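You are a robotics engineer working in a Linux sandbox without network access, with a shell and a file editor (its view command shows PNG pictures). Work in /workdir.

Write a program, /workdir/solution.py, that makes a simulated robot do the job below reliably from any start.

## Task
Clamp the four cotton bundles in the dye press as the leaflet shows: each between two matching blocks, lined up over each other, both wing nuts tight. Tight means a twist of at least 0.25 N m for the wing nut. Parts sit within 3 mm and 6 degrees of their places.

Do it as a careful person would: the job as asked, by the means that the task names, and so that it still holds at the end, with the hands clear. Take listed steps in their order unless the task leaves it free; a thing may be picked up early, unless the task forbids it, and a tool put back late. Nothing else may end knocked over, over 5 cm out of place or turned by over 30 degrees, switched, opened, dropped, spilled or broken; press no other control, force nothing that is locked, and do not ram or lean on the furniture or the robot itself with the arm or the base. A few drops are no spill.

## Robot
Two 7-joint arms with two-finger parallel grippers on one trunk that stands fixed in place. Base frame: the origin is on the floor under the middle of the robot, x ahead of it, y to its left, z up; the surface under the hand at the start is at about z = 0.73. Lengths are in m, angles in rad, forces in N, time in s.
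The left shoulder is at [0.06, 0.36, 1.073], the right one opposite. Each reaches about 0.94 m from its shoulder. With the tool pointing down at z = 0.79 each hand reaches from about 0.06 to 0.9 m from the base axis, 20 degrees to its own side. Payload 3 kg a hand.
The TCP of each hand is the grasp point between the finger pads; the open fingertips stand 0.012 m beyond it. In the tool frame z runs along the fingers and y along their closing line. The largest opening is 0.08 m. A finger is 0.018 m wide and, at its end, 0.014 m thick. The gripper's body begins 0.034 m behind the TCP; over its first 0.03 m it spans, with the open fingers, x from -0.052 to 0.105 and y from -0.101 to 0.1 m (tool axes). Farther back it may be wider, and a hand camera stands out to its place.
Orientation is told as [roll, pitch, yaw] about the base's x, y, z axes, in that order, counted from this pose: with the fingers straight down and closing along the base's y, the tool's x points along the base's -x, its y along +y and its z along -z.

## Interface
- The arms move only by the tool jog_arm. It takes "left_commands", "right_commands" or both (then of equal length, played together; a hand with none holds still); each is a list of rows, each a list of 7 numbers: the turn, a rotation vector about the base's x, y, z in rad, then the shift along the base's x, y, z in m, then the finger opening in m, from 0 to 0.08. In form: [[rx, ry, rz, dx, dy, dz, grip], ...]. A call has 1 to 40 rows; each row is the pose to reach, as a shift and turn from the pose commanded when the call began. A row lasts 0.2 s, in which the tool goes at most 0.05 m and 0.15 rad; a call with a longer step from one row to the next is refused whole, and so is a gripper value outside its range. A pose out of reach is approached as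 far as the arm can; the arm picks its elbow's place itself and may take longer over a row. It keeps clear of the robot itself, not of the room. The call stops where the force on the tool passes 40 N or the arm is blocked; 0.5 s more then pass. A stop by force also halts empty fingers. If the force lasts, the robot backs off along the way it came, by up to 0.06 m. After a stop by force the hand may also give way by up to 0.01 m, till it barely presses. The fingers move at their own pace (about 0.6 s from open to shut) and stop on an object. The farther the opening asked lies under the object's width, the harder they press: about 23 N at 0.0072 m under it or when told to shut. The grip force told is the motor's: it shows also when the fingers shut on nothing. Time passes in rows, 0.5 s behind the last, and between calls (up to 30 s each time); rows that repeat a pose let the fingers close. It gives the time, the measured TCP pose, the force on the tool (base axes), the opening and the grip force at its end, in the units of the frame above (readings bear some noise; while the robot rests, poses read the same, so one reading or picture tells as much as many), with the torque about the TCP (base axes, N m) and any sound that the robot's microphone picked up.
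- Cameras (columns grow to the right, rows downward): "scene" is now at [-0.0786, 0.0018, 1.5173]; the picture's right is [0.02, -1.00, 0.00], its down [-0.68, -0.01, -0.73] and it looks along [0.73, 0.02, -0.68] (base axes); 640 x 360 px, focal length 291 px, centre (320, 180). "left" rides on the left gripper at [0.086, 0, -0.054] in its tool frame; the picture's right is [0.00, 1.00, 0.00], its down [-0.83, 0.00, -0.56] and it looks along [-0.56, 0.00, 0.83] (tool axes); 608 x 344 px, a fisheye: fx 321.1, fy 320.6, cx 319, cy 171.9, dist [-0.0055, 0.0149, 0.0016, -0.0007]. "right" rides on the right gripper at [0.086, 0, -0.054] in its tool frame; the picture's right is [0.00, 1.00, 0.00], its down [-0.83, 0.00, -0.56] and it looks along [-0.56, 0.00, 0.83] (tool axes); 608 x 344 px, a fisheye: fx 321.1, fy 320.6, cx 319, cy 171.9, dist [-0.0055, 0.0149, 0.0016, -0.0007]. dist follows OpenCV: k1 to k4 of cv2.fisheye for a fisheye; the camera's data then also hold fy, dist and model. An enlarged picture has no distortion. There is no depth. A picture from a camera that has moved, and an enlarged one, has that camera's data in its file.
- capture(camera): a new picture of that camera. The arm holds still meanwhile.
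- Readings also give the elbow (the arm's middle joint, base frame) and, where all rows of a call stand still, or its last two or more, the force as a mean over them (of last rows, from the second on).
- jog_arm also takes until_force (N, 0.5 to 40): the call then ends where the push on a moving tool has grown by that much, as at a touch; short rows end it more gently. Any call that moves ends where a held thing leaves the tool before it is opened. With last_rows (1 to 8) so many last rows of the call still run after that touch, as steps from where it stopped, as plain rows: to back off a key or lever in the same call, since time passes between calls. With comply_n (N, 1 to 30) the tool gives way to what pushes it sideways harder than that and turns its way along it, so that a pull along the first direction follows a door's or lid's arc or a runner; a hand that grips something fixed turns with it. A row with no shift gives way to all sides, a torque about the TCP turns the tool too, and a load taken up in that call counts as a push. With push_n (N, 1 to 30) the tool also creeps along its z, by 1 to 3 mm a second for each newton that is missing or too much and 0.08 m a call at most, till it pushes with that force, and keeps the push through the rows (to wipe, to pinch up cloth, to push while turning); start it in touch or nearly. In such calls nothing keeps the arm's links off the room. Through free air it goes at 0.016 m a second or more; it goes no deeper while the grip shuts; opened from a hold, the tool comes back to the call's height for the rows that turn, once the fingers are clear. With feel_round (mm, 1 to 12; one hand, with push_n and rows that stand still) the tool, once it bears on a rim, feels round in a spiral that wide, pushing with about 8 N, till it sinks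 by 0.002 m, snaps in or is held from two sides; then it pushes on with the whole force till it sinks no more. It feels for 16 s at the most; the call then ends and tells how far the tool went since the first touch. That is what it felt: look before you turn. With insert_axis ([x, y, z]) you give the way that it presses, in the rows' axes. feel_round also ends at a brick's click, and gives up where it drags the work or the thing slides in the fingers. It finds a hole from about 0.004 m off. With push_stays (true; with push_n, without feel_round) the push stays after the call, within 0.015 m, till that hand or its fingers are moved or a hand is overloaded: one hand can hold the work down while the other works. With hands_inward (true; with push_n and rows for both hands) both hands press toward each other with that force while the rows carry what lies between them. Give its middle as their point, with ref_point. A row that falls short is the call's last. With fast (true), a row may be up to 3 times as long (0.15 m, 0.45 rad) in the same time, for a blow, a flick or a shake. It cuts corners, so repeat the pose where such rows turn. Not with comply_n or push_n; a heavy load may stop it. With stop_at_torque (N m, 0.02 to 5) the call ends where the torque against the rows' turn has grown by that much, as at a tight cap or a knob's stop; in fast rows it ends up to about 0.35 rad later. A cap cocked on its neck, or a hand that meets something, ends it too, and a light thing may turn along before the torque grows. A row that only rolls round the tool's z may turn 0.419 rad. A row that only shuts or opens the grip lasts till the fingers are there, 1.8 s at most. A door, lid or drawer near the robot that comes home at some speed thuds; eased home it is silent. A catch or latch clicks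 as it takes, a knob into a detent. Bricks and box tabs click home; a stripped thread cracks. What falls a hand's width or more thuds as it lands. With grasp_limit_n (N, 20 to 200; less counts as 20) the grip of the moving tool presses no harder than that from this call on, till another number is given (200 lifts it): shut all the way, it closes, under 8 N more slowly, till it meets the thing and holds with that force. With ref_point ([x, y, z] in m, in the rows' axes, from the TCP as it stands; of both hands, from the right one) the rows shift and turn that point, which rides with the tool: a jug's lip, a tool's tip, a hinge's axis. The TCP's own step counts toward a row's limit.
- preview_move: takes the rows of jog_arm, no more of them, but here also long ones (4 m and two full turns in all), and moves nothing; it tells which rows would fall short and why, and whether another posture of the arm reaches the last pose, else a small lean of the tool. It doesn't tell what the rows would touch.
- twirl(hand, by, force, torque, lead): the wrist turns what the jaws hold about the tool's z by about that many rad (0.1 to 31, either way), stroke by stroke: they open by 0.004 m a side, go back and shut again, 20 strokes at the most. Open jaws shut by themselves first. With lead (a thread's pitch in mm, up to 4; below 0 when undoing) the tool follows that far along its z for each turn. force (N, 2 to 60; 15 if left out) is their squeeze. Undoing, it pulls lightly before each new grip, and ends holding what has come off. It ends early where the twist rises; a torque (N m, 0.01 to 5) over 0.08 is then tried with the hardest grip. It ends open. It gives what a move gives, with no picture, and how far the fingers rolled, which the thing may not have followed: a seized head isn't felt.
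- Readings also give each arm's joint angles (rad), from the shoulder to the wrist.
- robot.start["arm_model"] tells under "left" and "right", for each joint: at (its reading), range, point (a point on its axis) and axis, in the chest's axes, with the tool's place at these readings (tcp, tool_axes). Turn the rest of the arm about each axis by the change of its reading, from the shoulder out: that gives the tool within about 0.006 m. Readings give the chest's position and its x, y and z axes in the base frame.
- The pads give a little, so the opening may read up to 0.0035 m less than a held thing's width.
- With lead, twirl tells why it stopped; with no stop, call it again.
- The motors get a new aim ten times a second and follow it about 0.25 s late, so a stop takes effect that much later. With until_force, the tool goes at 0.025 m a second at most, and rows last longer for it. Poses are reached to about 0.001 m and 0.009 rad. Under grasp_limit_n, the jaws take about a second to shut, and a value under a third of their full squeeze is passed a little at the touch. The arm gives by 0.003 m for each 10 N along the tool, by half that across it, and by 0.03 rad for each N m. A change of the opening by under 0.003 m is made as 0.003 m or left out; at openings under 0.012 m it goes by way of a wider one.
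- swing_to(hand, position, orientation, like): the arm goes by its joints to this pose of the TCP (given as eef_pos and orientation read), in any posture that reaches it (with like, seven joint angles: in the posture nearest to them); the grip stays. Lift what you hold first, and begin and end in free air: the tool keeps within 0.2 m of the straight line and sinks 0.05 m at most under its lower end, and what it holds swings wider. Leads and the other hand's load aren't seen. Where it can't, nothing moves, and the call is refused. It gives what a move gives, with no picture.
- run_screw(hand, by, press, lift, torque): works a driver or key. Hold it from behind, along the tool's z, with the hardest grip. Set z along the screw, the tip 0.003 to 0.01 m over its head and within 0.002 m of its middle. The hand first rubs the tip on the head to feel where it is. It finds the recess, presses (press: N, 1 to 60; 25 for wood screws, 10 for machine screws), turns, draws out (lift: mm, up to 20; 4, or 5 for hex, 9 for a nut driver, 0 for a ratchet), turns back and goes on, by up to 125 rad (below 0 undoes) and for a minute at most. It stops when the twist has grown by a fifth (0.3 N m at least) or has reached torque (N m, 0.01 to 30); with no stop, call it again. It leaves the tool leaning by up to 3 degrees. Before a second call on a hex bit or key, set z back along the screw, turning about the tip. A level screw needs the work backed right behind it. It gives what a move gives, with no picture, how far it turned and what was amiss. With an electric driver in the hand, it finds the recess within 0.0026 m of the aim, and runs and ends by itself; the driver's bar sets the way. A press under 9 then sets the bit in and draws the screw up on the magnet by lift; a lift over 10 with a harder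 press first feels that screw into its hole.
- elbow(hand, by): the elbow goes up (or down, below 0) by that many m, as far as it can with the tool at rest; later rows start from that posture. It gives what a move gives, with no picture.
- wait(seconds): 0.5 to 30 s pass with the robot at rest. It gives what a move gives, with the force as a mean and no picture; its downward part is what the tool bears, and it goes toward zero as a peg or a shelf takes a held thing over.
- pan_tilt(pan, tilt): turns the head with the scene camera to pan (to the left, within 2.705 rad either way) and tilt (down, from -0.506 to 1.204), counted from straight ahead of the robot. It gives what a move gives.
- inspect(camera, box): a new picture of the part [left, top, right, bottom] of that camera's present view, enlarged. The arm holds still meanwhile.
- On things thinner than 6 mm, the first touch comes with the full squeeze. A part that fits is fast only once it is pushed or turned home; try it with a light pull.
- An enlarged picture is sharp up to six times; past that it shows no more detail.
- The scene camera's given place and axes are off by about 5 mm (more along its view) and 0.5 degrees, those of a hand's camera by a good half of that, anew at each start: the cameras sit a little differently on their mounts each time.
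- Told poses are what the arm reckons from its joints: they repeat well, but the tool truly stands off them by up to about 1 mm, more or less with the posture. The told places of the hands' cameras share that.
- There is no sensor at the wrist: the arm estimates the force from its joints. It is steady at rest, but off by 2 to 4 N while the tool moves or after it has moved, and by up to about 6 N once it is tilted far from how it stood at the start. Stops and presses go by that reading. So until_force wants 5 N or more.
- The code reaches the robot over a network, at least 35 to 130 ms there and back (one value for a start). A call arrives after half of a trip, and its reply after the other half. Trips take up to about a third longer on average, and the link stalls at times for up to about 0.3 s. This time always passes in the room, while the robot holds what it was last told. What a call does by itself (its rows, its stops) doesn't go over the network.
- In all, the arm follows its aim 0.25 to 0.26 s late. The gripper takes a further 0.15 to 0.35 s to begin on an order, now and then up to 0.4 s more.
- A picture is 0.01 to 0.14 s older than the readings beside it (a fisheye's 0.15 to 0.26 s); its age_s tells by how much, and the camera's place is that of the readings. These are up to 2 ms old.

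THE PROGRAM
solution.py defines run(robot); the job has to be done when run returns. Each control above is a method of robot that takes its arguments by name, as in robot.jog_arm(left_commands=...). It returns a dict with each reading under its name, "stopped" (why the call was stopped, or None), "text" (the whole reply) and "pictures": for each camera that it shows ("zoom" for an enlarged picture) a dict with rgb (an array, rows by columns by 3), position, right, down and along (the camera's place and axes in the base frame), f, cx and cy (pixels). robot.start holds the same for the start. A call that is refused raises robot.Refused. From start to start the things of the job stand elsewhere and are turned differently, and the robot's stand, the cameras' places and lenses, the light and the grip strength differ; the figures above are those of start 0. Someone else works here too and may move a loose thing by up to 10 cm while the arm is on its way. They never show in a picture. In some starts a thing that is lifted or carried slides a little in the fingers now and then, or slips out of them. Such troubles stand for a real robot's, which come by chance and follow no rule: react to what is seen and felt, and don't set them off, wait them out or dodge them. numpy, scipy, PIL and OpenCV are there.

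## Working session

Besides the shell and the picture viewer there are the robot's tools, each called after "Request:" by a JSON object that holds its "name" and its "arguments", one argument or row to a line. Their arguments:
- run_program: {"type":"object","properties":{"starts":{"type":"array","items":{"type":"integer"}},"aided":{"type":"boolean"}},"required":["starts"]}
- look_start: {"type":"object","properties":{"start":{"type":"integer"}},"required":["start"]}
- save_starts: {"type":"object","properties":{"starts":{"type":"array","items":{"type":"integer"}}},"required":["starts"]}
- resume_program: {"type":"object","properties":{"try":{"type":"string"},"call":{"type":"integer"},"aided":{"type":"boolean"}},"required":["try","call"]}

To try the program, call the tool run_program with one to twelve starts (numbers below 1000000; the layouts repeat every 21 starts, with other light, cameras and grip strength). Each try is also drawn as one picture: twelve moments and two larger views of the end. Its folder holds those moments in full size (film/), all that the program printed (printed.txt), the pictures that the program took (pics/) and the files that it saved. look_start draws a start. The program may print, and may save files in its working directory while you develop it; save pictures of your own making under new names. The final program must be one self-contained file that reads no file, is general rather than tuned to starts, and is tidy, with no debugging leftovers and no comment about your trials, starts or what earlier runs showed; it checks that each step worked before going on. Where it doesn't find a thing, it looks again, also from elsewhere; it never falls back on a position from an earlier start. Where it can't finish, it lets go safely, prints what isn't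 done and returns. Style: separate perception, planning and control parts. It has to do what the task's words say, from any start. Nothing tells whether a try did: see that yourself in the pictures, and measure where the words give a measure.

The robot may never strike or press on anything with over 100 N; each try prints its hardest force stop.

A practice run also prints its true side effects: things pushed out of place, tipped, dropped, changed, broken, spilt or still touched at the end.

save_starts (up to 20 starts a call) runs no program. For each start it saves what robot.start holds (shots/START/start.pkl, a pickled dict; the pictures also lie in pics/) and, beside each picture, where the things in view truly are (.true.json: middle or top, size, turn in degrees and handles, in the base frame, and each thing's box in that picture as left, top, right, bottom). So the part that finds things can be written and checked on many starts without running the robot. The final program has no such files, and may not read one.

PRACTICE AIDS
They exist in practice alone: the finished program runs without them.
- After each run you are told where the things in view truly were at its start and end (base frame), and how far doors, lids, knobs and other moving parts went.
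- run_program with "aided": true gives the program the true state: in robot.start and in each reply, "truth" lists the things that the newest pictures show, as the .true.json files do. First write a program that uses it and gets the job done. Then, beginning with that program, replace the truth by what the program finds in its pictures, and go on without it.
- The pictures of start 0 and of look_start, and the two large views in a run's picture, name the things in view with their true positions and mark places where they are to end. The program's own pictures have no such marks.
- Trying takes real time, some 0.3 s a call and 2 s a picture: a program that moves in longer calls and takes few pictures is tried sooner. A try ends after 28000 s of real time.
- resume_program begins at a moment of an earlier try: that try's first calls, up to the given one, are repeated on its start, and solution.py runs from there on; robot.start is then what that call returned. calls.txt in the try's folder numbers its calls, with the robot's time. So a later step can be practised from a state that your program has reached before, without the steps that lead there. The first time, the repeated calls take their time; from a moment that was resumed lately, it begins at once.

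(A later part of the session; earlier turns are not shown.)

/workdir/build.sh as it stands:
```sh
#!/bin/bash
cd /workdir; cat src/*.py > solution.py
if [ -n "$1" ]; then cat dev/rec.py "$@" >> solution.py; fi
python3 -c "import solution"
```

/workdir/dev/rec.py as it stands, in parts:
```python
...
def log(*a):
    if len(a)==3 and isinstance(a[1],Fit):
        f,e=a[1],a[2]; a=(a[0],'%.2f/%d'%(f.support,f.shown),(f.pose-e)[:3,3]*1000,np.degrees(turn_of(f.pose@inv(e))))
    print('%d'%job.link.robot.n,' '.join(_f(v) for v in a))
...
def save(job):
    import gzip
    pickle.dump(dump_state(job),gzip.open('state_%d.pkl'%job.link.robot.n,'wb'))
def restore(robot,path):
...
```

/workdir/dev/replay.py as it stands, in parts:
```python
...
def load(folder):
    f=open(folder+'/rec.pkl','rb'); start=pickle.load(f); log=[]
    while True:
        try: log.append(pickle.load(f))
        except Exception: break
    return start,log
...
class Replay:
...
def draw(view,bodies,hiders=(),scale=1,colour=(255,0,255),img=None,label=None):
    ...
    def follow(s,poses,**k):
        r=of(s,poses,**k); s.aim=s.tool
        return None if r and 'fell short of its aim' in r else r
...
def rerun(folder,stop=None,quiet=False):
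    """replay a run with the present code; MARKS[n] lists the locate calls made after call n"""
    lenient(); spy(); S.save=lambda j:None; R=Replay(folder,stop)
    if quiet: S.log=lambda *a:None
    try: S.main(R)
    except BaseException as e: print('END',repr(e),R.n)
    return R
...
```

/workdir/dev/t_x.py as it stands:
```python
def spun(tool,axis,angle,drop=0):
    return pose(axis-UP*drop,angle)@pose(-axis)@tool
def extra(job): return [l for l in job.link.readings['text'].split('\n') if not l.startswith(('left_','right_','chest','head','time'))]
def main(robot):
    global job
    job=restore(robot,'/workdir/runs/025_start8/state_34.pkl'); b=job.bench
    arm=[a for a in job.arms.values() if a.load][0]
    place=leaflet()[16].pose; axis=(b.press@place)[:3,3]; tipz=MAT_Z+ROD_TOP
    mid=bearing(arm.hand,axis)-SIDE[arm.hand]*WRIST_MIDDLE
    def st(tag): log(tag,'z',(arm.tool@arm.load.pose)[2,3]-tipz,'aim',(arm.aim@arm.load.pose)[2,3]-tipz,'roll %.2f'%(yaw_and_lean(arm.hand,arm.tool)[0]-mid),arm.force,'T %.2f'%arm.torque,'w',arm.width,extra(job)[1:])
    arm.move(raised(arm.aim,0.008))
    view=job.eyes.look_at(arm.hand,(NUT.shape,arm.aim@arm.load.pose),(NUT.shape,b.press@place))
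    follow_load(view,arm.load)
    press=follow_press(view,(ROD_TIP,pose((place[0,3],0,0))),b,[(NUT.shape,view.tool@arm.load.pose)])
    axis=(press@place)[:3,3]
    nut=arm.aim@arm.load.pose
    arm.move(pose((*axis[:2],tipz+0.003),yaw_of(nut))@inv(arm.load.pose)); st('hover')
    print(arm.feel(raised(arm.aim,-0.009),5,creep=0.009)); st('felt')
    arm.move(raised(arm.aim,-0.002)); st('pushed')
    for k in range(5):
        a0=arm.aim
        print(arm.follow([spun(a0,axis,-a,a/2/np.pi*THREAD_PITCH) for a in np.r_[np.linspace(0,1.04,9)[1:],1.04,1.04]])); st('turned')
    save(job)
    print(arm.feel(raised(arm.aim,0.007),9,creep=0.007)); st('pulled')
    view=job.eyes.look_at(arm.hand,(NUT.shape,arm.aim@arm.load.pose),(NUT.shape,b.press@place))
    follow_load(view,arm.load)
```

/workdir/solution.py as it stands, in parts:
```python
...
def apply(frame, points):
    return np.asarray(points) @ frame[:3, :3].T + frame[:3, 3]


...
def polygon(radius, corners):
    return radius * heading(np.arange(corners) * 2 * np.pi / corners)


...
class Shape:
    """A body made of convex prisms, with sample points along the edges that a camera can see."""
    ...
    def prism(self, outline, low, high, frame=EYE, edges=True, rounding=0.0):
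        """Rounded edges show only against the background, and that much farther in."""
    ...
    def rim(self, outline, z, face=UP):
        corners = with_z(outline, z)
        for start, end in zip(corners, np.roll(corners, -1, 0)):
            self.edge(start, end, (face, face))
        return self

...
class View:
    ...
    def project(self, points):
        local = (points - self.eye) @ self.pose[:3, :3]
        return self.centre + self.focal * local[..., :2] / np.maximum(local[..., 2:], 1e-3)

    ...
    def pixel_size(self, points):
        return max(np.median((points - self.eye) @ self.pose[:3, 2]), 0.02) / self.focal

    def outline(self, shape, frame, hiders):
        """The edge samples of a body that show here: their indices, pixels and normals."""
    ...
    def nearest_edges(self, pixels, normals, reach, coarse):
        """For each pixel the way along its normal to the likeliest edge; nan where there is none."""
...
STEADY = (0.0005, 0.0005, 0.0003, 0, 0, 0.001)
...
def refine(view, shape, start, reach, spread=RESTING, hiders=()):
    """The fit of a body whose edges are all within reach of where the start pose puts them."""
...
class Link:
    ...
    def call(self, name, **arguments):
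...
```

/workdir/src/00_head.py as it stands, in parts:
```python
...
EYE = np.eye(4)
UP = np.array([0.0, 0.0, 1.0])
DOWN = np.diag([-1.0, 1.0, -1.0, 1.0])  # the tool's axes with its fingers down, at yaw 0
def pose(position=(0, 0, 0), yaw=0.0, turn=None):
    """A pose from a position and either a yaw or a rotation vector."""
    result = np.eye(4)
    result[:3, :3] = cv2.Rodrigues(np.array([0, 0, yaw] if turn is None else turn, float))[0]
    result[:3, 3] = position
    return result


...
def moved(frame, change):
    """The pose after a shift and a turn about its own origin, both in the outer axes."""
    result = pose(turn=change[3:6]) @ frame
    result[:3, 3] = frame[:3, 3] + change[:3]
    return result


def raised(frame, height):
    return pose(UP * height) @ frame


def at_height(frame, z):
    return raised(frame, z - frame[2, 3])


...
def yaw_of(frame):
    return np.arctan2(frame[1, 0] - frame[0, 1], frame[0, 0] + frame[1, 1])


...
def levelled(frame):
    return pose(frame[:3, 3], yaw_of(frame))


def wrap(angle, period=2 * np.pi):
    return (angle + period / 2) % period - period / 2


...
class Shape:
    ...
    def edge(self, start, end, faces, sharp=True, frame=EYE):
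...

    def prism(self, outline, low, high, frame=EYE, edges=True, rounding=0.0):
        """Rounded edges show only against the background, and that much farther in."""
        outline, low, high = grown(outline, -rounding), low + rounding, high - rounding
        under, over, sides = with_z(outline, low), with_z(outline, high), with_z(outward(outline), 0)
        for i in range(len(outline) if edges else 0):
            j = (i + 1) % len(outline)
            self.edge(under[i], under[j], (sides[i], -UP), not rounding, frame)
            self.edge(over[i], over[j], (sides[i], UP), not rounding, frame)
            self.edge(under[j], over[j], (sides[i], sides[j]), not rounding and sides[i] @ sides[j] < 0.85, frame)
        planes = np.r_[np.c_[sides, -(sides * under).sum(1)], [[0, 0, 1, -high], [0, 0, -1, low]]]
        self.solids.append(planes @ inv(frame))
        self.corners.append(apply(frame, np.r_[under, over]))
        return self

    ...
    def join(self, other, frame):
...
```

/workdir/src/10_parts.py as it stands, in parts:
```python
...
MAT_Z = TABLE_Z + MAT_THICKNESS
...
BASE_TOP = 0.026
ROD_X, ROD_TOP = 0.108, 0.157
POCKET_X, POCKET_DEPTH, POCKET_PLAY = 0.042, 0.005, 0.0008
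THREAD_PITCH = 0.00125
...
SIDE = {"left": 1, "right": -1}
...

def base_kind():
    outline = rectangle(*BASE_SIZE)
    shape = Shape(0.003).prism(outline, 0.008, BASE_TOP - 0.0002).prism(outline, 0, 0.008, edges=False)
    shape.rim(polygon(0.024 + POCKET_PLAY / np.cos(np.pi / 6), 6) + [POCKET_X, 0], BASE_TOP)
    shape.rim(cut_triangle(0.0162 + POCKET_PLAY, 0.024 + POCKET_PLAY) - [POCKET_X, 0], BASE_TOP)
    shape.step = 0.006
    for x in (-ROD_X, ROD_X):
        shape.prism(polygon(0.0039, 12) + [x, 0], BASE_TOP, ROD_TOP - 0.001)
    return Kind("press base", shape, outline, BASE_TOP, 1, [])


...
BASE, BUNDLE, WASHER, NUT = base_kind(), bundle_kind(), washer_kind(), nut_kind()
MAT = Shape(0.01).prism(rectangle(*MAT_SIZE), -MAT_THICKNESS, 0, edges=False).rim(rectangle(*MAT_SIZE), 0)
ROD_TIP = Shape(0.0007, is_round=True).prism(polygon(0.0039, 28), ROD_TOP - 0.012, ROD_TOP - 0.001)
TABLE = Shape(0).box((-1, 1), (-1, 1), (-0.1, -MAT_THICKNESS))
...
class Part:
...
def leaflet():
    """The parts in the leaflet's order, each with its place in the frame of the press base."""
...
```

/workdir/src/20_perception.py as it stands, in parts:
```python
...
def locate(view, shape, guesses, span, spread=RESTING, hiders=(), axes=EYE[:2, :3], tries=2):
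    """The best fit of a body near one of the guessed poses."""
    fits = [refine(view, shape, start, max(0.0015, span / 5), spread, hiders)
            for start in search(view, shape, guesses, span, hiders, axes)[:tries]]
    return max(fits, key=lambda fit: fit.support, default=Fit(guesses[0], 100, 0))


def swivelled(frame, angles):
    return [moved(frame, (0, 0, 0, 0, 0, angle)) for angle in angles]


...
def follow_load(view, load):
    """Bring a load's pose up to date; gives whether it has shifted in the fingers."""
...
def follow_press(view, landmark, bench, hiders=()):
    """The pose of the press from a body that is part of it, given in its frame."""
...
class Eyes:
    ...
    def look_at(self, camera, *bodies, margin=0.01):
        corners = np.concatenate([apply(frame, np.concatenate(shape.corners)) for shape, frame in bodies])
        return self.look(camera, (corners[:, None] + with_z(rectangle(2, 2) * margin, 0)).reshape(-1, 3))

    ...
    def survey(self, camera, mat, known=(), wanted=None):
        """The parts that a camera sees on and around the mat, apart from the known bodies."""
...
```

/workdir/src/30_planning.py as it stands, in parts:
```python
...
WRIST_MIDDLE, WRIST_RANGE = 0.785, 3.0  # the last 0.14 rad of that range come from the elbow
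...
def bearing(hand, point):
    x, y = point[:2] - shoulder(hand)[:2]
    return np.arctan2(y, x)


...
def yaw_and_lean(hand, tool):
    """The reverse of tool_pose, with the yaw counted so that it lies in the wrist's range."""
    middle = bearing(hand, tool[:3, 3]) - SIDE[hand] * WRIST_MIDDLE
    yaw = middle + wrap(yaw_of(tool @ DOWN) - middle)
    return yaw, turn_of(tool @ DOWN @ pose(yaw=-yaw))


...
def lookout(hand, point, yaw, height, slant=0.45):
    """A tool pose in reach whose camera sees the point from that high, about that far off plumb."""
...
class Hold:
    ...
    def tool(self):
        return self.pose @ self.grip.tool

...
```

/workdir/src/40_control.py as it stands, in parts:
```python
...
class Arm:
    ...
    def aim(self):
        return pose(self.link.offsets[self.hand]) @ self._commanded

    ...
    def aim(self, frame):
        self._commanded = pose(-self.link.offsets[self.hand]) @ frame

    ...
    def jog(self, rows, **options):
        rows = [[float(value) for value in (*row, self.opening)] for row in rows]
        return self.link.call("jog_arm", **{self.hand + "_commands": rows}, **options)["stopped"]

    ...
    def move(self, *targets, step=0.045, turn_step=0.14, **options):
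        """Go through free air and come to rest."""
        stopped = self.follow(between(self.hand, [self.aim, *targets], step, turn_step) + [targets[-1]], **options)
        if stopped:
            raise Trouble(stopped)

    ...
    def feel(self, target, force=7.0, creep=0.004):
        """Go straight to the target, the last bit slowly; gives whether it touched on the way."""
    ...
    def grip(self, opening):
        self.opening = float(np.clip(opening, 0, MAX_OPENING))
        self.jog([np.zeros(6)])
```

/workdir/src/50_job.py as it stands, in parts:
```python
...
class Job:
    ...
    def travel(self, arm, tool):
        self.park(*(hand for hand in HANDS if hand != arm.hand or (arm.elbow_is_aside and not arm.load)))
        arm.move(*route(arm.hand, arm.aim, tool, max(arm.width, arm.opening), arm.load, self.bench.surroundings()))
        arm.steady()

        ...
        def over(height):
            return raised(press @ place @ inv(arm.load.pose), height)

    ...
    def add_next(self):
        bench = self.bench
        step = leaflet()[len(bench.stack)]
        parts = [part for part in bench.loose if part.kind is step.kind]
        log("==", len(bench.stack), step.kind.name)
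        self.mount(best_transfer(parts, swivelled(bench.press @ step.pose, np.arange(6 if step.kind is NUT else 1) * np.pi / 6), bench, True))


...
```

View /tmp/s.png

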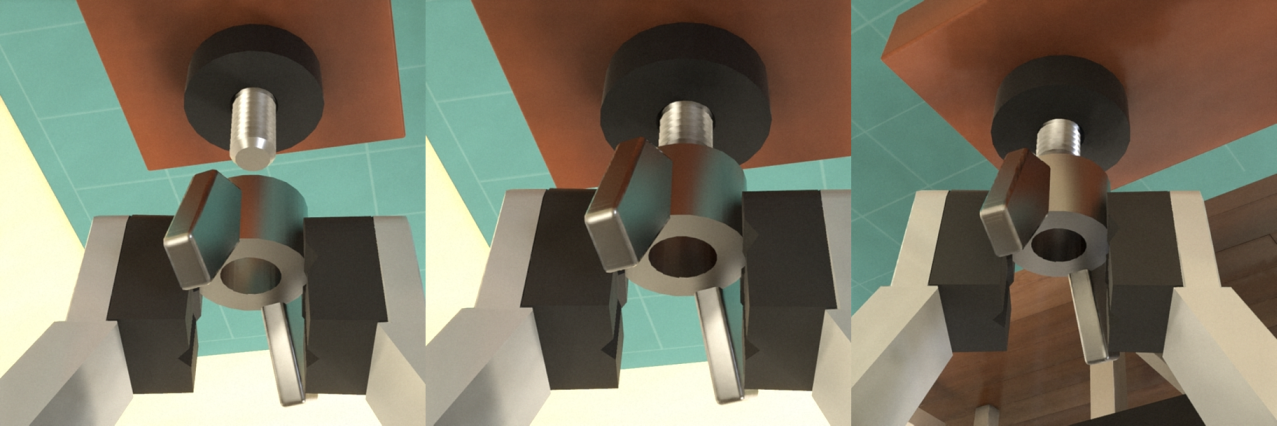

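Request:
{"name": "resume_program", "arguments": {
  "try": "runs/025_start8",
  "call": 531
}}

```text
start 8: the program crashed; ended at 729 s after 3 calls; force stops 0; side effects: none; picture: runs/026_start8/film.png
truly, at the start (base frame, m): press base middle [0.717, -0.037, 0.817], turned -89.0 degrees; middle board middle [0.774, 0.264, 0.745], turned -89.0 degrees; clamp bar middle [0.78, -0.336, 0.746], turned -89.0 degrees; triangle block middle [0.588, 0.211, 0.746], turned -89.0 degrees; triangle block middle [0.679, 0.132, 0.746], turned -119.0 degrees; cotton bundle middle [0.585, -0.278, 0.748], turned -95.0 degrees; hexagon block middle [0.673, 0.368, 0.746], turned -64.0 degrees; hexagon block middle [0.584, 0.289, 0.746], turned -94.0 degrees; cotton bundle middle [0.586, -0.378, 0.748], turned -91.0 degrees; round block middle [0.675, 0.212, 0.746], turned -39.0 degrees; round block middle [0.585, 0.133, 0.746], turned -69.0 degrees; cotton bundle middle [0.68, -0.277, 0.748], turned -87.0 degrees; square block middle [0.583, 0.367, 0.746], turned -14.0 degrees; square block middle [0.674, 0.29, 0.746], turned -44.0 degrees; cotton bundle middle [0.681, -0.377, 0.748], turned -83.0 degrees; thick washer middle [0.538, -0.18, 0.743], turned -136.0 degrees
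truly, at the end (base frame, m): press base middle [0.717, -0.037, 0.817], turned -89.0 degrees; middle board middle [0.718, -0.037, 0.813], turned -89.0 degrees; clamp bar middle [0.718, -0.037, 0.868], turned -89.0 degrees; triangle block middle [0.722, 0.005, 0.767], turned -90.0 degrees; triangle block middle [0.715, 0.008, 0.8], turned 31.0 degrees; cotton bundle middle [0.718, -0.077, 0.784], turned -89.0 degrees; hexagon block middle [0.718, -0.078, 0.767], turned -90.0 degrees; cotton bundle middle [0.718, -0.078, 0.838], turned -90.0 degrees; round block middle [0.717, 0.005, 0.854], turned -32.0 degrees; round block middle [0.718, 0.005, 0.822], turned -76.0 degrees; cotton bundle middle [0.717, 0.005, 0.784], turned -89.0 degrees; cotton bundle middle [0.718, 0.004, 0.838], turned -90.0 degrees; thick washer middle [0.719, -0.144, 0.879], turned -130.0 degrees; thick washer middle [0.716, 0.071, 0.879], turned 113.0 degrees; wing nut middle [0.601, -0.047, 0.75], turned 46.0 degrees; wing nut middle [0.593, -0.153, 0.75], turned 76.0 degrees
3 held 0.49/57 [6.7 -6.3 11.3] [3.2 -1.9 -21.5]
Traceback (most recent call last):
  File "solution.py", line 1431, in run
    try: main(Rec(robot))
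         ~~~~^^^^^^^^^^^^
  File "solution.py", line 1476, in main
    follow_load(view,arm.load)
    ~~~~~~~~~~~^^^^^^^^^^^^^^^
  File "solution.py", line 805, in follow_load
    raise Trouble(f"the {load.kind.name} has slipped in the fingers")
<run_path>.Trouble: the wing nut has slipped in the fingers
```

```bash
cd /workdir && python3 - <<'E'
s=open('/workdir/dev/t_x.py').read()
s=s[:s.index('def main')]+'''def main(robot):
    global job
    job=restore(robot,'/workdir/runs/022_start8/state_46.pkl'); b=job.bench
    for k in range(3):
        arm=job.arms['right']; arm.opening=0.08; p=np.array([0.6,-0.1,MAT_Z])
        job.travel(arm,lookout('right',p,bearing('right',p),0.33))
        b.loose=job.eyes.survey('right',b.mat,[b.press_body],[NUT])
        try: job.add_next(); break
        except Trouble as t:
            print(t)
            for a in job.arms.values(): a.load=None
    arm=[a for a in job.arms.values() if a.load][0]
    place=leaflet()[16].pose; axis=(b.press@place)[:3,3]; tipz=MAT_Z+ROD_TOP
    mid=bearing(arm.hand,axis)-SIDE[arm.hand]*WRIST_MIDDLE
    def st(tag): log(tag,'z',(arm.tool@arm.load.pose)[2,3]-tipz,'aim',(arm.aim@arm.load.pose)[2,3]-tipz,'roll %.2f'%(yaw_and_lean(arm.hand,arm.tool)[0]-mid),arm.force,'T %.2f'%arm.torque,'w',arm.width,[e[:60] for e in extra(job)[1:]])
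    arm.move(spun(arm.aim,axis,mid+2.6-yaw_and_lean(arm.hand,arm.aim)[0],-0.008))
    view=job.eyes.look_at(arm.hand,(NUT.shape,arm.aim@arm.load.pose),(NUT.shape,b.press@place))
    follow_load(view,arm.load)
    press=follow_press(view,(ROD_TIP,pose((place[0,3],0,0))),b,[(NUT.shape,view.tool@arm.load.pose)])
    axis=(press@place)[:3,3]
    nut=arm.aim@arm.load.pose
    arm.move(pose((*axis[:2],tipz+0.003),yaw_of(nut))@inv(arm.load.pose)); st('hover')
    print(arm.feel(raised(arm.aim,-0.009),5,creep=0.009)); st('felt')
    arm.move(raised(arm.aim,-0.002)); st('pushed')
    for k in range(5):
        a0=arm.aim
        arm.follow([spun(a0,axis,-a,a/2/np.pi*THREAD_PITCH) for a in np.r_[np.linspace(0,1.04,9)[1:],1.04,1.04]]); st('turned')
    save(job)
    view=job.eyes.look_at(arm.hand,(NUT.shape,arm.aim@arm.load.pose),(NUT.shape,b.press@place))
    follow_load(view,arm.load)
    print(arm.feel(raised(arm.aim,0.007),12,creep=0.007)); st('pulled')
    view=job.eyes.look_at(arm.hand,(NUT.shape,arm.aim@arm.load.pose),(NUT.shape,b.press@place))
    follow_load(view,arm.load)
'''
open('/workdir/dev/t_x.py','w').write(s)
E
./build.sh dev/t_x.py
```

```text
(no output)
```

Request:
{"name": "resume_program", "arguments": {
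  "try": "runs/022_start8",
  "call": 497
}}

```text
start 8: the program ran to its end; ended at 749 s after 45 calls; force stops 0; side effects: dp nut1 is still touched; picture: runs/027_start8/film.png
truly, at the start (base frame, m): press base middle [0.717, -0.037, 0.817], turned -89.0 degrees; middle board middle [0.774, 0.264, 0.745], turned -89.0 degrees; clamp bar middle [0.78, -0.336, 0.746], turned -89.0 degrees; triangle block middle [0.588, 0.211, 0.746], turned -89.0 degrees; triangle block middle [0.679, 0.132, 0.746], turned -119.0 degrees; cotton bundle middle [0.585, -0.278, 0.748], turned -95.0 degrees; hexagon block middle [0.673, 0.368, 0.746], turned -64.0 degrees; hexagon block middle [0.584, 0.289, 0.746], turned -94.0 degrees; cotton bundle middle [0.586, -0.378, 0.748], turned -91.0 degrees; round block middle [0.675, 0.212, 0.746], turned -39.0 degrees; round block middle [0.585, 0.133, 0.746], turned -69.0 degrees; cotton bundle middle [0.68, -0.277, 0.748], turned -87.0 degrees; square block middle [0.583, 0.367, 0.746], turned -14.0 degrees; square block middle [0.674, 0.29, 0.746], turned -44.0 degrees; cotton bundle middle [0.681, -0.377, 0.748], turned -83.0 degrees; thick washer middle [0.538, -0.18, 0.743], turned -136.0 degrees
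truly, at the end (base frame, m): press base middle [0.717, -0.037, 0.817], turned -89.0 degrees; middle board middle [0.718, -0.037, 0.813], turned -89.0 degrees; clamp bar middle [0.718, -0.037, 0.868], turned -89.0 degrees; triangle block middle [0.721, 0.005, 0.767], turned -90.0 degrees; triangle block middle [0.715, 0.008, 0.8], turned 31.0 degrees; cotton bundle middle [0.718, -0.077, 0.784], turned -89.0 degrees; hexagon block middle [0.718, -0.079, 0.767], turned -90.0 degrees; cotton bundle middle [0.718, -0.078, 0.838], turned -90.0 degrees; round block middle [0.717, 0.005, 0.854], turned -32.0 degrees; round block middle [0.718, 0.005, 0.822], turned -76.0 degrees; cotton bundle middle [0.717, 0.005, 0.784], turned -89.0 degrees; cotton bundle middle [0.718, 0.004, 0.838], turned -90.0 degrees; thick washer middle [0.718, -0.144, 0.879], turned -130.0 degrees; thick washer middle [0.716, 0.071, 0.879], turned 113.0 degrees; wing nut middle [0.715, 0.07, 0.911], turned 166.0 degrees; wing nut middle [0.593, -0.153, 0.75], turned 76.0 degrees
11 == 16 wing nut
16 seen 0.91/155 [-0.5 0.0 0.0] [0.0 -0.0 0.3]
19 width -1.7
21 seen 0.91/113 [0.1 0.2 0.0] [0.0 -0.0 -1.6]
21 seen 0.92/113 [-1.1 -0.3 0.8] [0.2 0.1 -0.4]
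25 held 0.93/113 [0.9 0.9 -0.8] [0.6 0.3 0.9]
25 press 0.69/161 [-1.3 -0.0 -0.1] [-0.0 -0.0 0.0]
28 held 0.96/107 [0.2 0.2 -0.2] [0.0 -0.1 0.4]
28 press 0.89/73 [-0.4 -0.6 0.4] [0.0 -0.0 -0.0]
32 held 0.98/107 [0.1 0.3 -0.2] [0.0 -0.1 0.2]
32 press 0.92/74 [-0.4 -1.2 0.1] [0.0 -0.0 -0.0]
33 hover z 2.9 aim 3.0 roll 2.59 [0.2 1.0 0.0] T -0.07 w 15.3 []
True
34 felt z -0.7 aim -0.7 roll 2.60 [0.7 1.7 0.2] T -0.10 w 15.3 ['stopped in row 9 (left hand): the force on the tool changed ']
35 pushed z -0.7 aim -2.7 roll 2.60 [-0.1 2.2 3.5] T -0.10 w 15.3 []
36 turned z -3.6 aim -2.9 roll 1.56 [2.0 3.2 -1.8] T 0.00 w 15.3 []
37 turned z -3.3 aim -3.1 roll 0.52 [1.7 3.5 -0.6] T -0.01 w 15.3 []
38 turned z -3.2 aim -3.3 roll -0.52 [-0.4 4.0 -0.5] T -0.03 w 15.3 []
39 turned z -3.1 aim -3.5 roll -1.56 [0.4 3.5 -0.6] T -0.06 w 15.3 []
40 turned z -3.1 aim -3.7 roll -2.60 [0.3 5.0 -1.9] T -0.05 w 15.3 []
42 held 0.99/113 [0.0 0.1 0.1] [0.1 -0.3 -0.5]
False
43 pulled z 3.4 aim 3.3 roll -2.60 [-0.6 1.1 -1.0] T -0.16 w 15.3 []
45 held 1.00/113 [0.0 0.1 0.0] [0.3 -0.2 -0.5]
```

```bash
cd /workdir && python3 - <<'E'
s=open('/workdir/dev/t_x.py').read()
s=s[:s.index("    arm.move(raised(arm.aim,-0.002)); st('pushed')")]+'''    def turn(by,**o):
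        a0=arm.aim; n=int(abs(by)/0.14)+1
        r=arm.follow([spun(a0,axis,a) for a in np.r_[np.linspace(0,by,n+1)[1:],by,by]],**o)
        if r: print(r)
    for k in range(5):
        turn(-1.04,push_n=8); st('turned')
        if k==0: print(extra(job))
    arm.grip(0.05); st('open')
    arm.aim=arm.tool
    def see():
        nut=Part(NUT,levelled(arm.aim@arm.load.pose))
        v=job.eyes.look_at(arm.hand,nut.body,(NUT.shape,b.press@place))
        nut.pose[:2,3]=axis[:2]
        f=locate(v,NUT.shape,swivelled(nut.pose,(-.3,-.15,0,.15,.3)),0.006,(0.0005,0.0005,0.005,0.05,0.05,0.2),axes=v.tool[:3,1:3].T); log('nut',f,at_height(nut.pose,tipz))
    see()
    for k in range(2):
        turn(np.pi); see(); arm.grip(0); st('shut')
        turn(-np.pi,push_n=8); st('turned')
        if k==0: arm.grip(0.05); st('open'); arm.aim=arm.tool; see()
    save(job)
    print(arm.feel(raised(arm.aim,0.007),12,creep=0.007)); st('pulled')
'''
s=s.replace("    arm.move(spun(arm.aim,axis,mid+2.6","    print('-'*2000)\n    arm.move(spun(arm.aim,axis,mid+2.6").replace("    print('-'*2000)\n","")
open('/workdir/dev/t_x.py','w').write(s)
E
./build.sh dev/t_x.py
```

```text
(no output)
```

Request:
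{"name": "resume_program", "arguments": {
  "try": "runs/022_start8",
  "call": 497
}}

```text
start 8: the program ran to its end; ended at 807 s after 81 calls; force stops 0; side effects: dp washer2 is still touched; picture: runs/028_start8/film.png
truly, at the start (base frame, m): press base middle [0.717, -0.037, 0.817], turned -89.0 degrees; middle board middle [0.774, 0.264, 0.745], turned -89.0 degrees; clamp bar middle [0.78, -0.336, 0.746], turned -89.0 degrees; triangle block middle [0.588, 0.211, 0.746], turned -89.0 degrees; triangle block middle [0.679, 0.132, 0.746], turned -119.0 degrees; cotton bundle middle [0.585, -0.278, 0.748], turned -95.0 degrees; hexagon block middle [0.673, 0.368, 0.746], turned -64.0 degrees; hexagon block middle [0.584, 0.289, 0.746], turned -94.0 degrees; cotton bundle middle [0.586, -0.378, 0.748], turned -91.0 degrees; round block middle [0.675, 0.212, 0.746], turned -39.0 degrees; round block middle [0.585, 0.133, 0.746], turned -69.0 degrees; cotton bundle middle [0.68, -0.277, 0.748], turned -87.0 degrees; square block middle [0.583, 0.367, 0.746], turned -14.0 degrees; square block middle [0.674, 0.29, 0.746], turned -44.0 degrees; cotton bundle middle [0.681, -0.377, 0.748], turned -83.0 degrees; thick washer middle [0.538, -0.18, 0.743], turned -136.0 degrees
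truly, at the end (base frame, m): press base middle [0.718, -0.037, 0.817], turned -90.0 degrees; middle board middle [0.719, -0.037, 0.813], turned -90.0 degrees; clamp bar middle [0.718, -0.037, 0.869], turned -90.0 degrees; triangle block middle [0.723, 0.005, 0.767], turned -91.0 degrees; triangle block middle [0.716, 0.007, 0.8], turned 30.0 degrees; cotton bundle middle [0.719, -0.077, 0.784], turned -90.0 degrees; hexagon block middle [0.718, -0.079, 0.767], turned -90.0 degrees; cotton bundle middle [0.719, -0.078, 0.838], turned -90.0 degrees; round block middle [0.718, 0.005, 0.854], turned -33.0 degrees; round block middle [0.719, 0.005, 0.821], turned -77.0 degrees; cotton bundle middle [0.719, 0.005, 0.784], turned -90.0 degrees; cotton bundle middle [0.72, 0.004, 0.838], turned -90.0 degrees; thick washer middle [0.718, -0.145, 0.882], turned -130.0 degrees; thick washer middle [0.719, 0.071, 0.878], turned -44.0 degrees; wing nut middle [0.62, -0.066, 0.747], turned 63.0 degrees; wing nut middle [0.718, 0.071, 0.901], turned -54.0 degrees
13 == 16 wing nut
18 seen 0.92/155 [-0.6 -0.2 0.0] [0.0 0.0 0.4]
21 width -1.7
23 seen 0.91/113 [-0.1 0.1 0.0] [0.0 -0.0 -1.3]
23 seen 0.92/113 [-1.0 -0.3 0.7] [0.1 0.0 -0.3]
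stopped in row 4 (left hand): the held thing left the tool; the commanded pose is now the measured one
33 == 16 wing nut
38 seen 0.91/155 [-0.5 -0.3 0.0] [0.0 -0.0 0.5]
41 width -1.7
43 seen 0.94/113 [-0.3 0.4 0.0] [0.0 -0.0 -1.6]
43 seen 0.94/113 [-0.6 -0.6 0.5] [0.1 0.2 -0.4]
47 held 0.87/118 [0.4 1.0 -0.7] [0.5 -0.6 0.4]
47 press 0.97/71 [-1.4 -0.3 0.1] [-0.0 -0.0 0.0]
50 held 0.97/106 [0.1 0.2 -0.1] [0.1 -0.2 0.4]
50 press 0.93/74 [-0.3 -1.0 0.3] [0.0 -0.0 -0.0]
54 held 0.99/106 [0.0 0.2 -0.1] [0.2 -0.2 0.2]
54 press 0.97/70 [0.0 -1.0 0.1] [0.0 0.0 -0.0]
55 hover z 3.4 aim 3.0 roll 2.60 [0.3 1.2 -1.0] T -0.05 w 15.3 []
True
56 felt z -0.8 aim -0.8 roll 2.60 [0.5 1.0 0.3] T 0.00 w 15.3 ['stopped in row 8 (left hand): the force on the tool changed ']
57 turned z -5.3 aim -0.8 roll 1.56 [-2.0 4.6 6.8] T -0.06 w 15.3 []
["left joints allow a turn about the tool's z of: [4.887, -1.222]"]
58 turned z -5.5 aim -0.8 roll 0.52 [-2.7 4.5 7.1] T -0.03 w 15.3 []
59 turned z -5.7 aim -0.8 roll -0.52 [-2.3 3.6 8.2] T -0.02 w 15.3 []
60 turned z -5.9 aim -0.8 roll -1.56 [0.3 1.8 7.9] T 0.02 w 15.3 []
61 turned z -6.2 aim -0.8 roll -2.60 [-0.2 3.1 6.7] T 0.02 w 15.3 []
62 open z -6.3 aim -0.8 roll -2.60 [-0.1 0.2 -1.4] T -0.01 w 50.3 []
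64 nut 1.00/140 [0.6 0.6 -5.1] [0.5 0.4 -0.7]
68 nut 0.98/136 [0.8 1.3 -5.1] [0.5 -0.4 -0.9]
69 shut z -11.0 aim -6.3 roll 0.54 [2.2 3.4 -0.4] T -0.07 w 15.5 []
71 turned z -11.8 aim -6.3 roll -2.60 [-8.0 8.0 9.2] T -0.08 w 15.5 []
72 open z -11.9 aim -6.3 roll -2.60 [0.1 1.1 0.1] T -0.05 w 50.3 []
74 nut 0.99/139 [-0.5 0.1 -5.4] [0.2 -0.1 -0.9]
78 nut 0.98/140 [-0.5 0.7 -5.8] [0.6 -0.6 -1.2]
79 shut z -16.0 aim -11.9 roll 0.54 [0.4 0.2 -0.3] T -0.08 w 23.1 []
the arm fell short of its aim
80 turned z -22.4 aim -22.4 roll -2.32 [-8.4 7.0 7.0] T -0.02 w 23.3 []
False
81 pulled z -20.0 aim -15.4 roll -2.33 [-3.8 6.1 -0.6] T -0.07 w 23.1 []
```

```bash
cd /workdir && python3 - <<'E'
from dev.replay import *
st,log=load('runs/028_start8')
for i in range(55,81):
    n,k,o=log[i]
    if 'left_eef_pos' in o: print(i+1,n,o['time_s'],len(k.get('left_commands',[])),np.array(k.get('left_commands',[[0]]))[-1],k.get('push_n'),o['left_eef_pos'],o['left_orientation'],o['left_contact_force'])
for i in range(22,26):
    n,k,o=log[i]
    if 'left_eef_pos' in o: print(i+1,n,o['time_s'],len(k.get('left_commands',[])),o['left_eef_pos'],o['left_grip_width'])
E
```

```text
56 jog_arm 756.7 10 [-0.     0.    -0.     0.     0.    -0.009  0.   ] None [0.7161, 0.0706, 0.9094] [0.0, 0.002, 1.398] [0.5, 1.0, 0.3]
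57 jog_arm 759.2 10 [-0.      0.     -1.04   -0.0002  0.0002  0.      0.    ] 8 [0.7154, 0.071, 0.9049] [0.0, -0.002, 0.36] [-2.0, 4.6, 6.8]
58 jog_arm 761.8 10 [ 0.      0.     -1.04    0.0001  0.0002  0.      0.    ] 8 [0.7155, 0.0717, 0.9047] [0.001, -0.004, -0.677] [-2.7, 4.5, 7.1]
59 jog_arm 764.3 10 [ 0.      0.     -1.04    0.0002  0.0001  0.      0.    ] 8 [0.716, 0.0718, 0.9045] [0.003, -0.002, -1.719] [-2.3, 3.6, 8.2]
60 jog_arm 766.9 10 [-0.      0.     -1.04    0.0002 -0.0002  0.      0.    ] 8 [0.7166, 0.0717, 0.9043] [0.005, 0.002, -2.761] [0.3, 1.8, 7.9]
61 jog_arm 769.4 10 [-0.     -0.     -1.04   -0.0001 -0.0002  0.      0.    ] 8 [0.7165, 0.071, 0.904] [0.004, 0.002, 2.487] [-0.2, 3.1, 6.7]
62 jog_arm 771.0 1 [0.   0.   0.   0.   0.   0.   0.05] None [0.7164, 0.0711, 0.9039] [0.004, 0.002, 2.487] [-0.1, 0.2, -1.4]
63 wait 772.1 0 [0] None [0.7165, 0.0711, 0.904] [0.004, 0.002, 2.487] [-0.1, 0.2, -1.4]
65 jog_arm 777.0 21 [ 0.      0.      2.8684 -0.0018 -0.0013  0.      0.05  ] None [0.7139, 0.0684, 0.8992] [-0.002, -0.004, -0.932] [-0.2, -0.1, 0.2]
66 jog_arm 778.3 4 [ 0.     -0.      0.2732  0.0002 -0.0002  0.      0.05  ] None [0.7141, 0.0679, 0.8993] [-0.002, -0.004, -0.66] [0.1, 1.2, -1.1]
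67 wait 779.5 0 [0] None [0.7141, 0.0679, 0.8992] [-0.002, -0.003, -0.661] [0.1, 1.2, -1.1]
69 jog_arm 781.1 1 [0. 0. 0. 0. 0. 0. 0.] None [0.7152, 0.0707, 0.8992] [0.0, -0.004, -0.66] [2.2, 3.4, -0.4]
70 jog_arm 785.9 21 [ 0.      0.     -2.8684  0.0014  0.0017  0.      0.    ] 8 [0.7145, 0.0713, 0.8985] [0.0, 0.002, 2.756] [-6.1, 5.8, 6.4]
71 jog_arm 787.2 4 [ 0.      0.     -0.2732  0.0002 -0.0002  0.      0.    ] 8 [0.7154, 0.0716, 0.8984] [0.002, -0.002, 2.485] [-8.0, 8.0, 9.2]
72 jog_arm 789.2 1 [0.   0.   0.   0.   0.   0.   0.05] None [0.7141, 0.0715, 0.8983] [0.002, -0.002, 2.484] [0.1, 1.1, 0.1]
73 wait 790.3 0 [0] None [0.7141, 0.0715, 0.8983] [0.002, -0.002, 2.484] [0.0, 1.0, 0.1]
75 jog_arm 795.2 21 [ 0.      0.      2.8684  0.0026 -0.0027  0.      0.05  ] None [0.719, 0.0677, 0.8942] [-0.003, 0.0, -0.932] [0.9, 0.7, -0.9]
76 jog_arm 796.5 4 [-0.      0.      0.2732  0.0004  0.0004  0.      0.05  ] None [0.7191, 0.0677, 0.8943] [-0.003, -0.002, -0.658] [0.5, 0.2, -0.2]
77 wait 797.7 0 [0] None [0.7191, 0.0678, 0.8942] [-0.003, 0.0, -0.658] [0.5, 0.2, -0.2]
79 jog_arm 799.6 1 [0. 0. 0. 0. 0. 0. 0.] None [0.7191, 0.0678, 0.8942] [-0.003, 0.0, -0.658] [0.4, 0.2, -0.3]
80 jog_arm 804.4 21 [-0.      0.     -2.8684 -0.0032  0.0019  0.      0.    ] 8 [0.7147, 0.0723, 0.8878] [-0.002, -0.009, 2.761] [-8.4, 7.0, 7.0]
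81 jog_arm 806.5 8 [ 0.     0.    -0.     0.     0.     0.007  0.   ] None [0.7148, 0.0728, 0.8902] [-0.001, -0.005, 2.752] [-3.8, 6.1, -0.6]
24 jog_arm 711.8 4 [0.5997, -0.0466, 0.7928] 0.0
25 jog_arm 716.3 20 [0.4, 0.56, 0.9798] 0.0
26 swing_to 717.2 0 [0.4001, 0.56, 0.9801] 0.0
```

```bash
cd /workdir
python3 - <<'E'
from dev.replay import *
from solution import *
from scipy.optimize import least_squares
R=rerun('runs/028_start8',quiet=True,stop=54)
v,sh,g,f,h=MARKS[54][1]
T=g[0]
def model(rt,hc,r):
    return Shape(0.0007,is_round=True).prism(polygon(r,28),ROD_TOP-0.012,ROD_TOP-hc,rounding=1e-6).rim(polygon(rt,20),ROD_TOP)
for rt in (0.0026,0.0028,0.003,0.0032):
    m=model(rt,0.002,0.0039); F=refine(v,m,T,0.002,STEADY,h)
    shown,px,n=v.outline(m,F.pose,h); size=v.pixel_size(apply(F.pose,m.points[shown])); w=v.nearest_edges(px,n,4,1)*size*1000
    print(rt,F.support,F.shown,(F.pose-T)[:3,3]*1000,np.round(w[-20:],2))
m=model(0.003,0.002,0.0039); F=refine(v,m,T,0.002,STEADY,h)
im=draw(v,[(m,F.pose)],h,scale=4); c=(v.project(apply(F.pose,[0,0,ROD_TOP-0.004]))*4).astype(int)
cv2.imwrite('/tmp/s.png',im[c[1]-300:c[1]+300,c[0]-250:c[0]+250])
E
```

```text
stopped in row 4 (left hand): the held thing left the tool; the commanded pose is now the measured one
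END End('end of log') 54
0.0026 0.7534246575342466 73 [ 0.0373 -0.9761  0.122 ] [ 0.07  0.09  0.12 -0.12 -0.09  0.02  0.17  0.38   nan   nan   nan   nan   nan   nan  0.48  0.15   nan -0.11 -0.12   nan]
0.0028 0.8450704225352113 71 [ 0.0367 -0.929   0.2217] [ 0.18  0.16  0.19  0.22 -0.16 -0.14 -0.05  0.04  0.18  0.3   0.38  0.39  0.31  0.29  0.24  0.02   nan -0.16 -0.16   nan]
0.003 0.8309859154929577 71 [ 0.0981 -0.6245  0.2536] [ 0.34  0.4   0.39  0.43  0.48 -0.07 -0.06 -0.04 -0.03 -0.01 -0.01  0.04 -0.   -0.02  0.01 -0.05 -0.08 -0.07 -0.07   nan]
0.0032 0.8235294117647058 68 [ 0.1431 -0.3648  0.2558] [ 0.37 -0.29   nan -0.24   nan   nan -0.03 -0.05 -0.1  -0.16 -0.23 -0.01 -0.3   0.03 -0.19  0.16 -0.11 -0.03 -0.03   nan]
```

View /tmp/s.png

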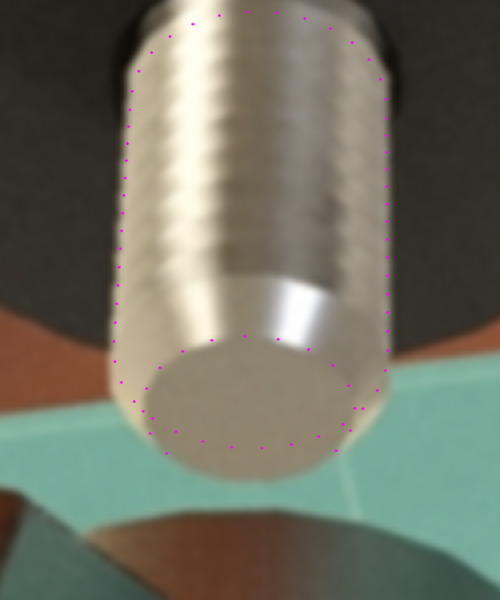

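```bash
cd /workdir && python3 - <<'E'
p='src/00_head.py'; s=open(p).read()
s=s.replace('''    def prism(self, outline, low, high, frame=EYE, edges=True, rounding=0.0):''','''    def prism(self, outline, low, high, frame=EYE, edges=True, ends=True, rounding=0.0):''')
s=s.replace('''            self.edge(under[i], under[j], (sides[i], -UP), not rounding, frame)
            self.edge(over[i], over[j], (sides[i], UP), not rounding, frame)
''','''            if ends:
                self.edge(under[i], under[j], (sides[i], -UP), not rounding, frame)
                self.edge(over[i], over[j], (sides[i], UP), not rounding, frame)
''')
open(p,'w').write(s)
p='src/10_parts.py'; s=open(p).read()
s=s.replace('''    shape.step = 0.006
    for x in (-ROD_X, ROD_X):
        shape.prism(polygon(0.0039, 12) + [x, 0], BASE_TOP, ROD_TOP - 0.001)
''','''    for x in (-ROD_X, ROD_X):
        shape.join(rod_shape(BASE_TOP, 0.006, 12), pose((x, 0, 0)))
''')
s=s.replace('''def base_kind():''','''def rod_shape(low, step, corners):
    """A rod from that height up to its chamfered tip."""
    shape = Shape(step, is_round=True).prism(polygon(ROD_RADIUS, corners), low, ROD_TOP - 0.0015, ends=False)
    return shape.rim(polygon(0.003, corners), ROD_TOP)


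def base_kind():''')
s=s.replace("ROD_TIP = Shape(0.0007, is_round=True).prism(polygon(0.0039, 28), ROD_TOP - 0.012, ROD_TOP - 0.001)","ROD_TIP = rod_shape(ROD_TOP - 0.011, 0.0007, 28)")
s=s.replace("ROD_X, ROD_TOP = 0.108, 0.157","ROD_X, ROD_TOP, ROD_RADIUS = 0.108, 0.157, 0.004")
open(p,'w').write(s)
s=open('/workdir/dev/t_x.py').read()
s=s[:s.index('def main')]+'''TIPZ=MAT_Z+ROD_TOP
def st(arm,tag): log(tag,'dev',(arm.tool-arm.aim)[:3,3]*1000,arm.force,'T %.2f'%arm.torque,'w',arm.width)
def roll(arm,tool): return yaw_and_lean(arm.hand,tool)[0]-bearing(arm.hand,tool[:3,3])+SIDE[arm.hand]*WRIST_MIDDLE
def turn(arm,axis,by,rate=0.14,drop=0,**o):
    a0=arm.aim; n=int(np.ceil(abs(by)/rate))
    rows=[np.r_[0,0,by*s,(spun(a0,axis,by*s,drop*s)-a0)[:3,3]] for s in np.r_[np.linspace(0,1,n+1)[1:],1]]
    r=arm.jog(rows,**o)
    if r: print(r[:150]); by=wrap(yaw_of(arm.tool@inv(a0))-by/2)+by/2
    arm.aim=spun(a0,axis,by,drop)
    return r
def see(arm,nut):
    v=job.eyes.look_at(arm.hand,nut.body)
    f=locate(v,NUT.shape,swivelled(nut.pose,np.arange(-4,5)*0.15),0.005,(0.0003,0.0003,0.005,0.02,0.02,0.2),axes=np.array([UP,0*UP])); log('nut',f,at_height(nut.pose,TIPZ))
    nut.pose=pose((*nut.pose[:2,3],f.pose[2,3]),yaw_of(f.pose))
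def start_nut():
    b=job.bench
    for k in range(3):
        arm=job.arms['right']; arm.opening=0.08; p=np.array([0.6,-0.1,MAT_Z])
        job.travel(arm,lookout('right',p,bearing('right',p),0.33))
        b.loose=job.eyes.survey('right',b.mat,[b.press_body],[NUT])
        try: job.add_next(); break
        except Trouble as t:
            print(t)
            for a in job.arms.values(): a.load=None
    arm=[a for a in job.arms.values() if a.load][0]
    place=leaflet()[len(b.stack)].pose; axis=(arm.aim@arm.load.pose)[:3,3]
    arm.move(spun(arm.aim,axis,2.6-roll(arm,arm.aim)))
    arm.feel(raised(arm.aim,-0.011),5,creep=0.011); log('felt',(arm.tool@arm.load.pose)[2,3]-TIPZ); st(arm,'felt')
    for k in range(2): turn(arm,axis,-2.6,push_n=8); st(arm,'turned')
    nut=Part(NUT,levelled(arm.tool@arm.load.pose)); arm.load=None
    arm.aim=at_height(arm.aim,arm.tool[2,3]-0.0047)
    print(arm.feel(raised(arm.aim,0.012),14,creep=0.012)); st(arm,'pulled')
    arm.grip(0.05); see(arm,nut)
    b.stack.append(Part(NUT,place))
    return arm,nut
def stroke(arm,nut,by=np.pi,rate=0.4,**o):
    tools=[pose(nut.pose[:3,3]+UP*0.0155,yaw_of(nut.pose)+y)@DOWN for y in (0,np.pi)]
    tool=min(tools,key=lambda t:abs(roll(arm,t)-1.2))
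    arm.move(pose((tool-arm.aim)[:3,3])@arm.aim)
    d=roll(arm,tool)-roll(arm,arm.aim)
    for k in range(1+int(abs(d)>3.15)): turn(arm,tool[:3,3],d/(1+int(abs(d)>3.15)),0.4)
    arm.grip(0)
    r=turn(arm,tool[:3,3],-by,rate,**o); st(arm,'stroke')
    by=-wrap(yaw_of(arm.tool@inv(tool))+by/2)+by/2
    nut.pose=moved(nut.pose,np.r_[0.4*(arm.tool-arm.aim)[:2,3],-by/2/np.pi*THREAD_PITCH,0,0,-by])
    arm.grip(0.05)
    return r
def main(robot):
    global job,log
    job=restore(robot,'/workdir/runs/022_start8/state_46.pkl'); b=job.bench
    nuts=[]
    for i in range(2):
        arm,nut=start_nut(); nuts.append((arm.hand,nut.pose))
        for k in range(9):
            if stroke(arm,nut): break
            if k%3==2: see(arm,nut)
        b.stack[-1].pose=inv(b.press)@nut.pose
        arm.move(raised(arm.aim,0.04))
    save(job)
'''
open('/workdir/dev/t_x.py','w').write(s)
E
./build.sh dev/t_x.py
```

```text
(no output)
```

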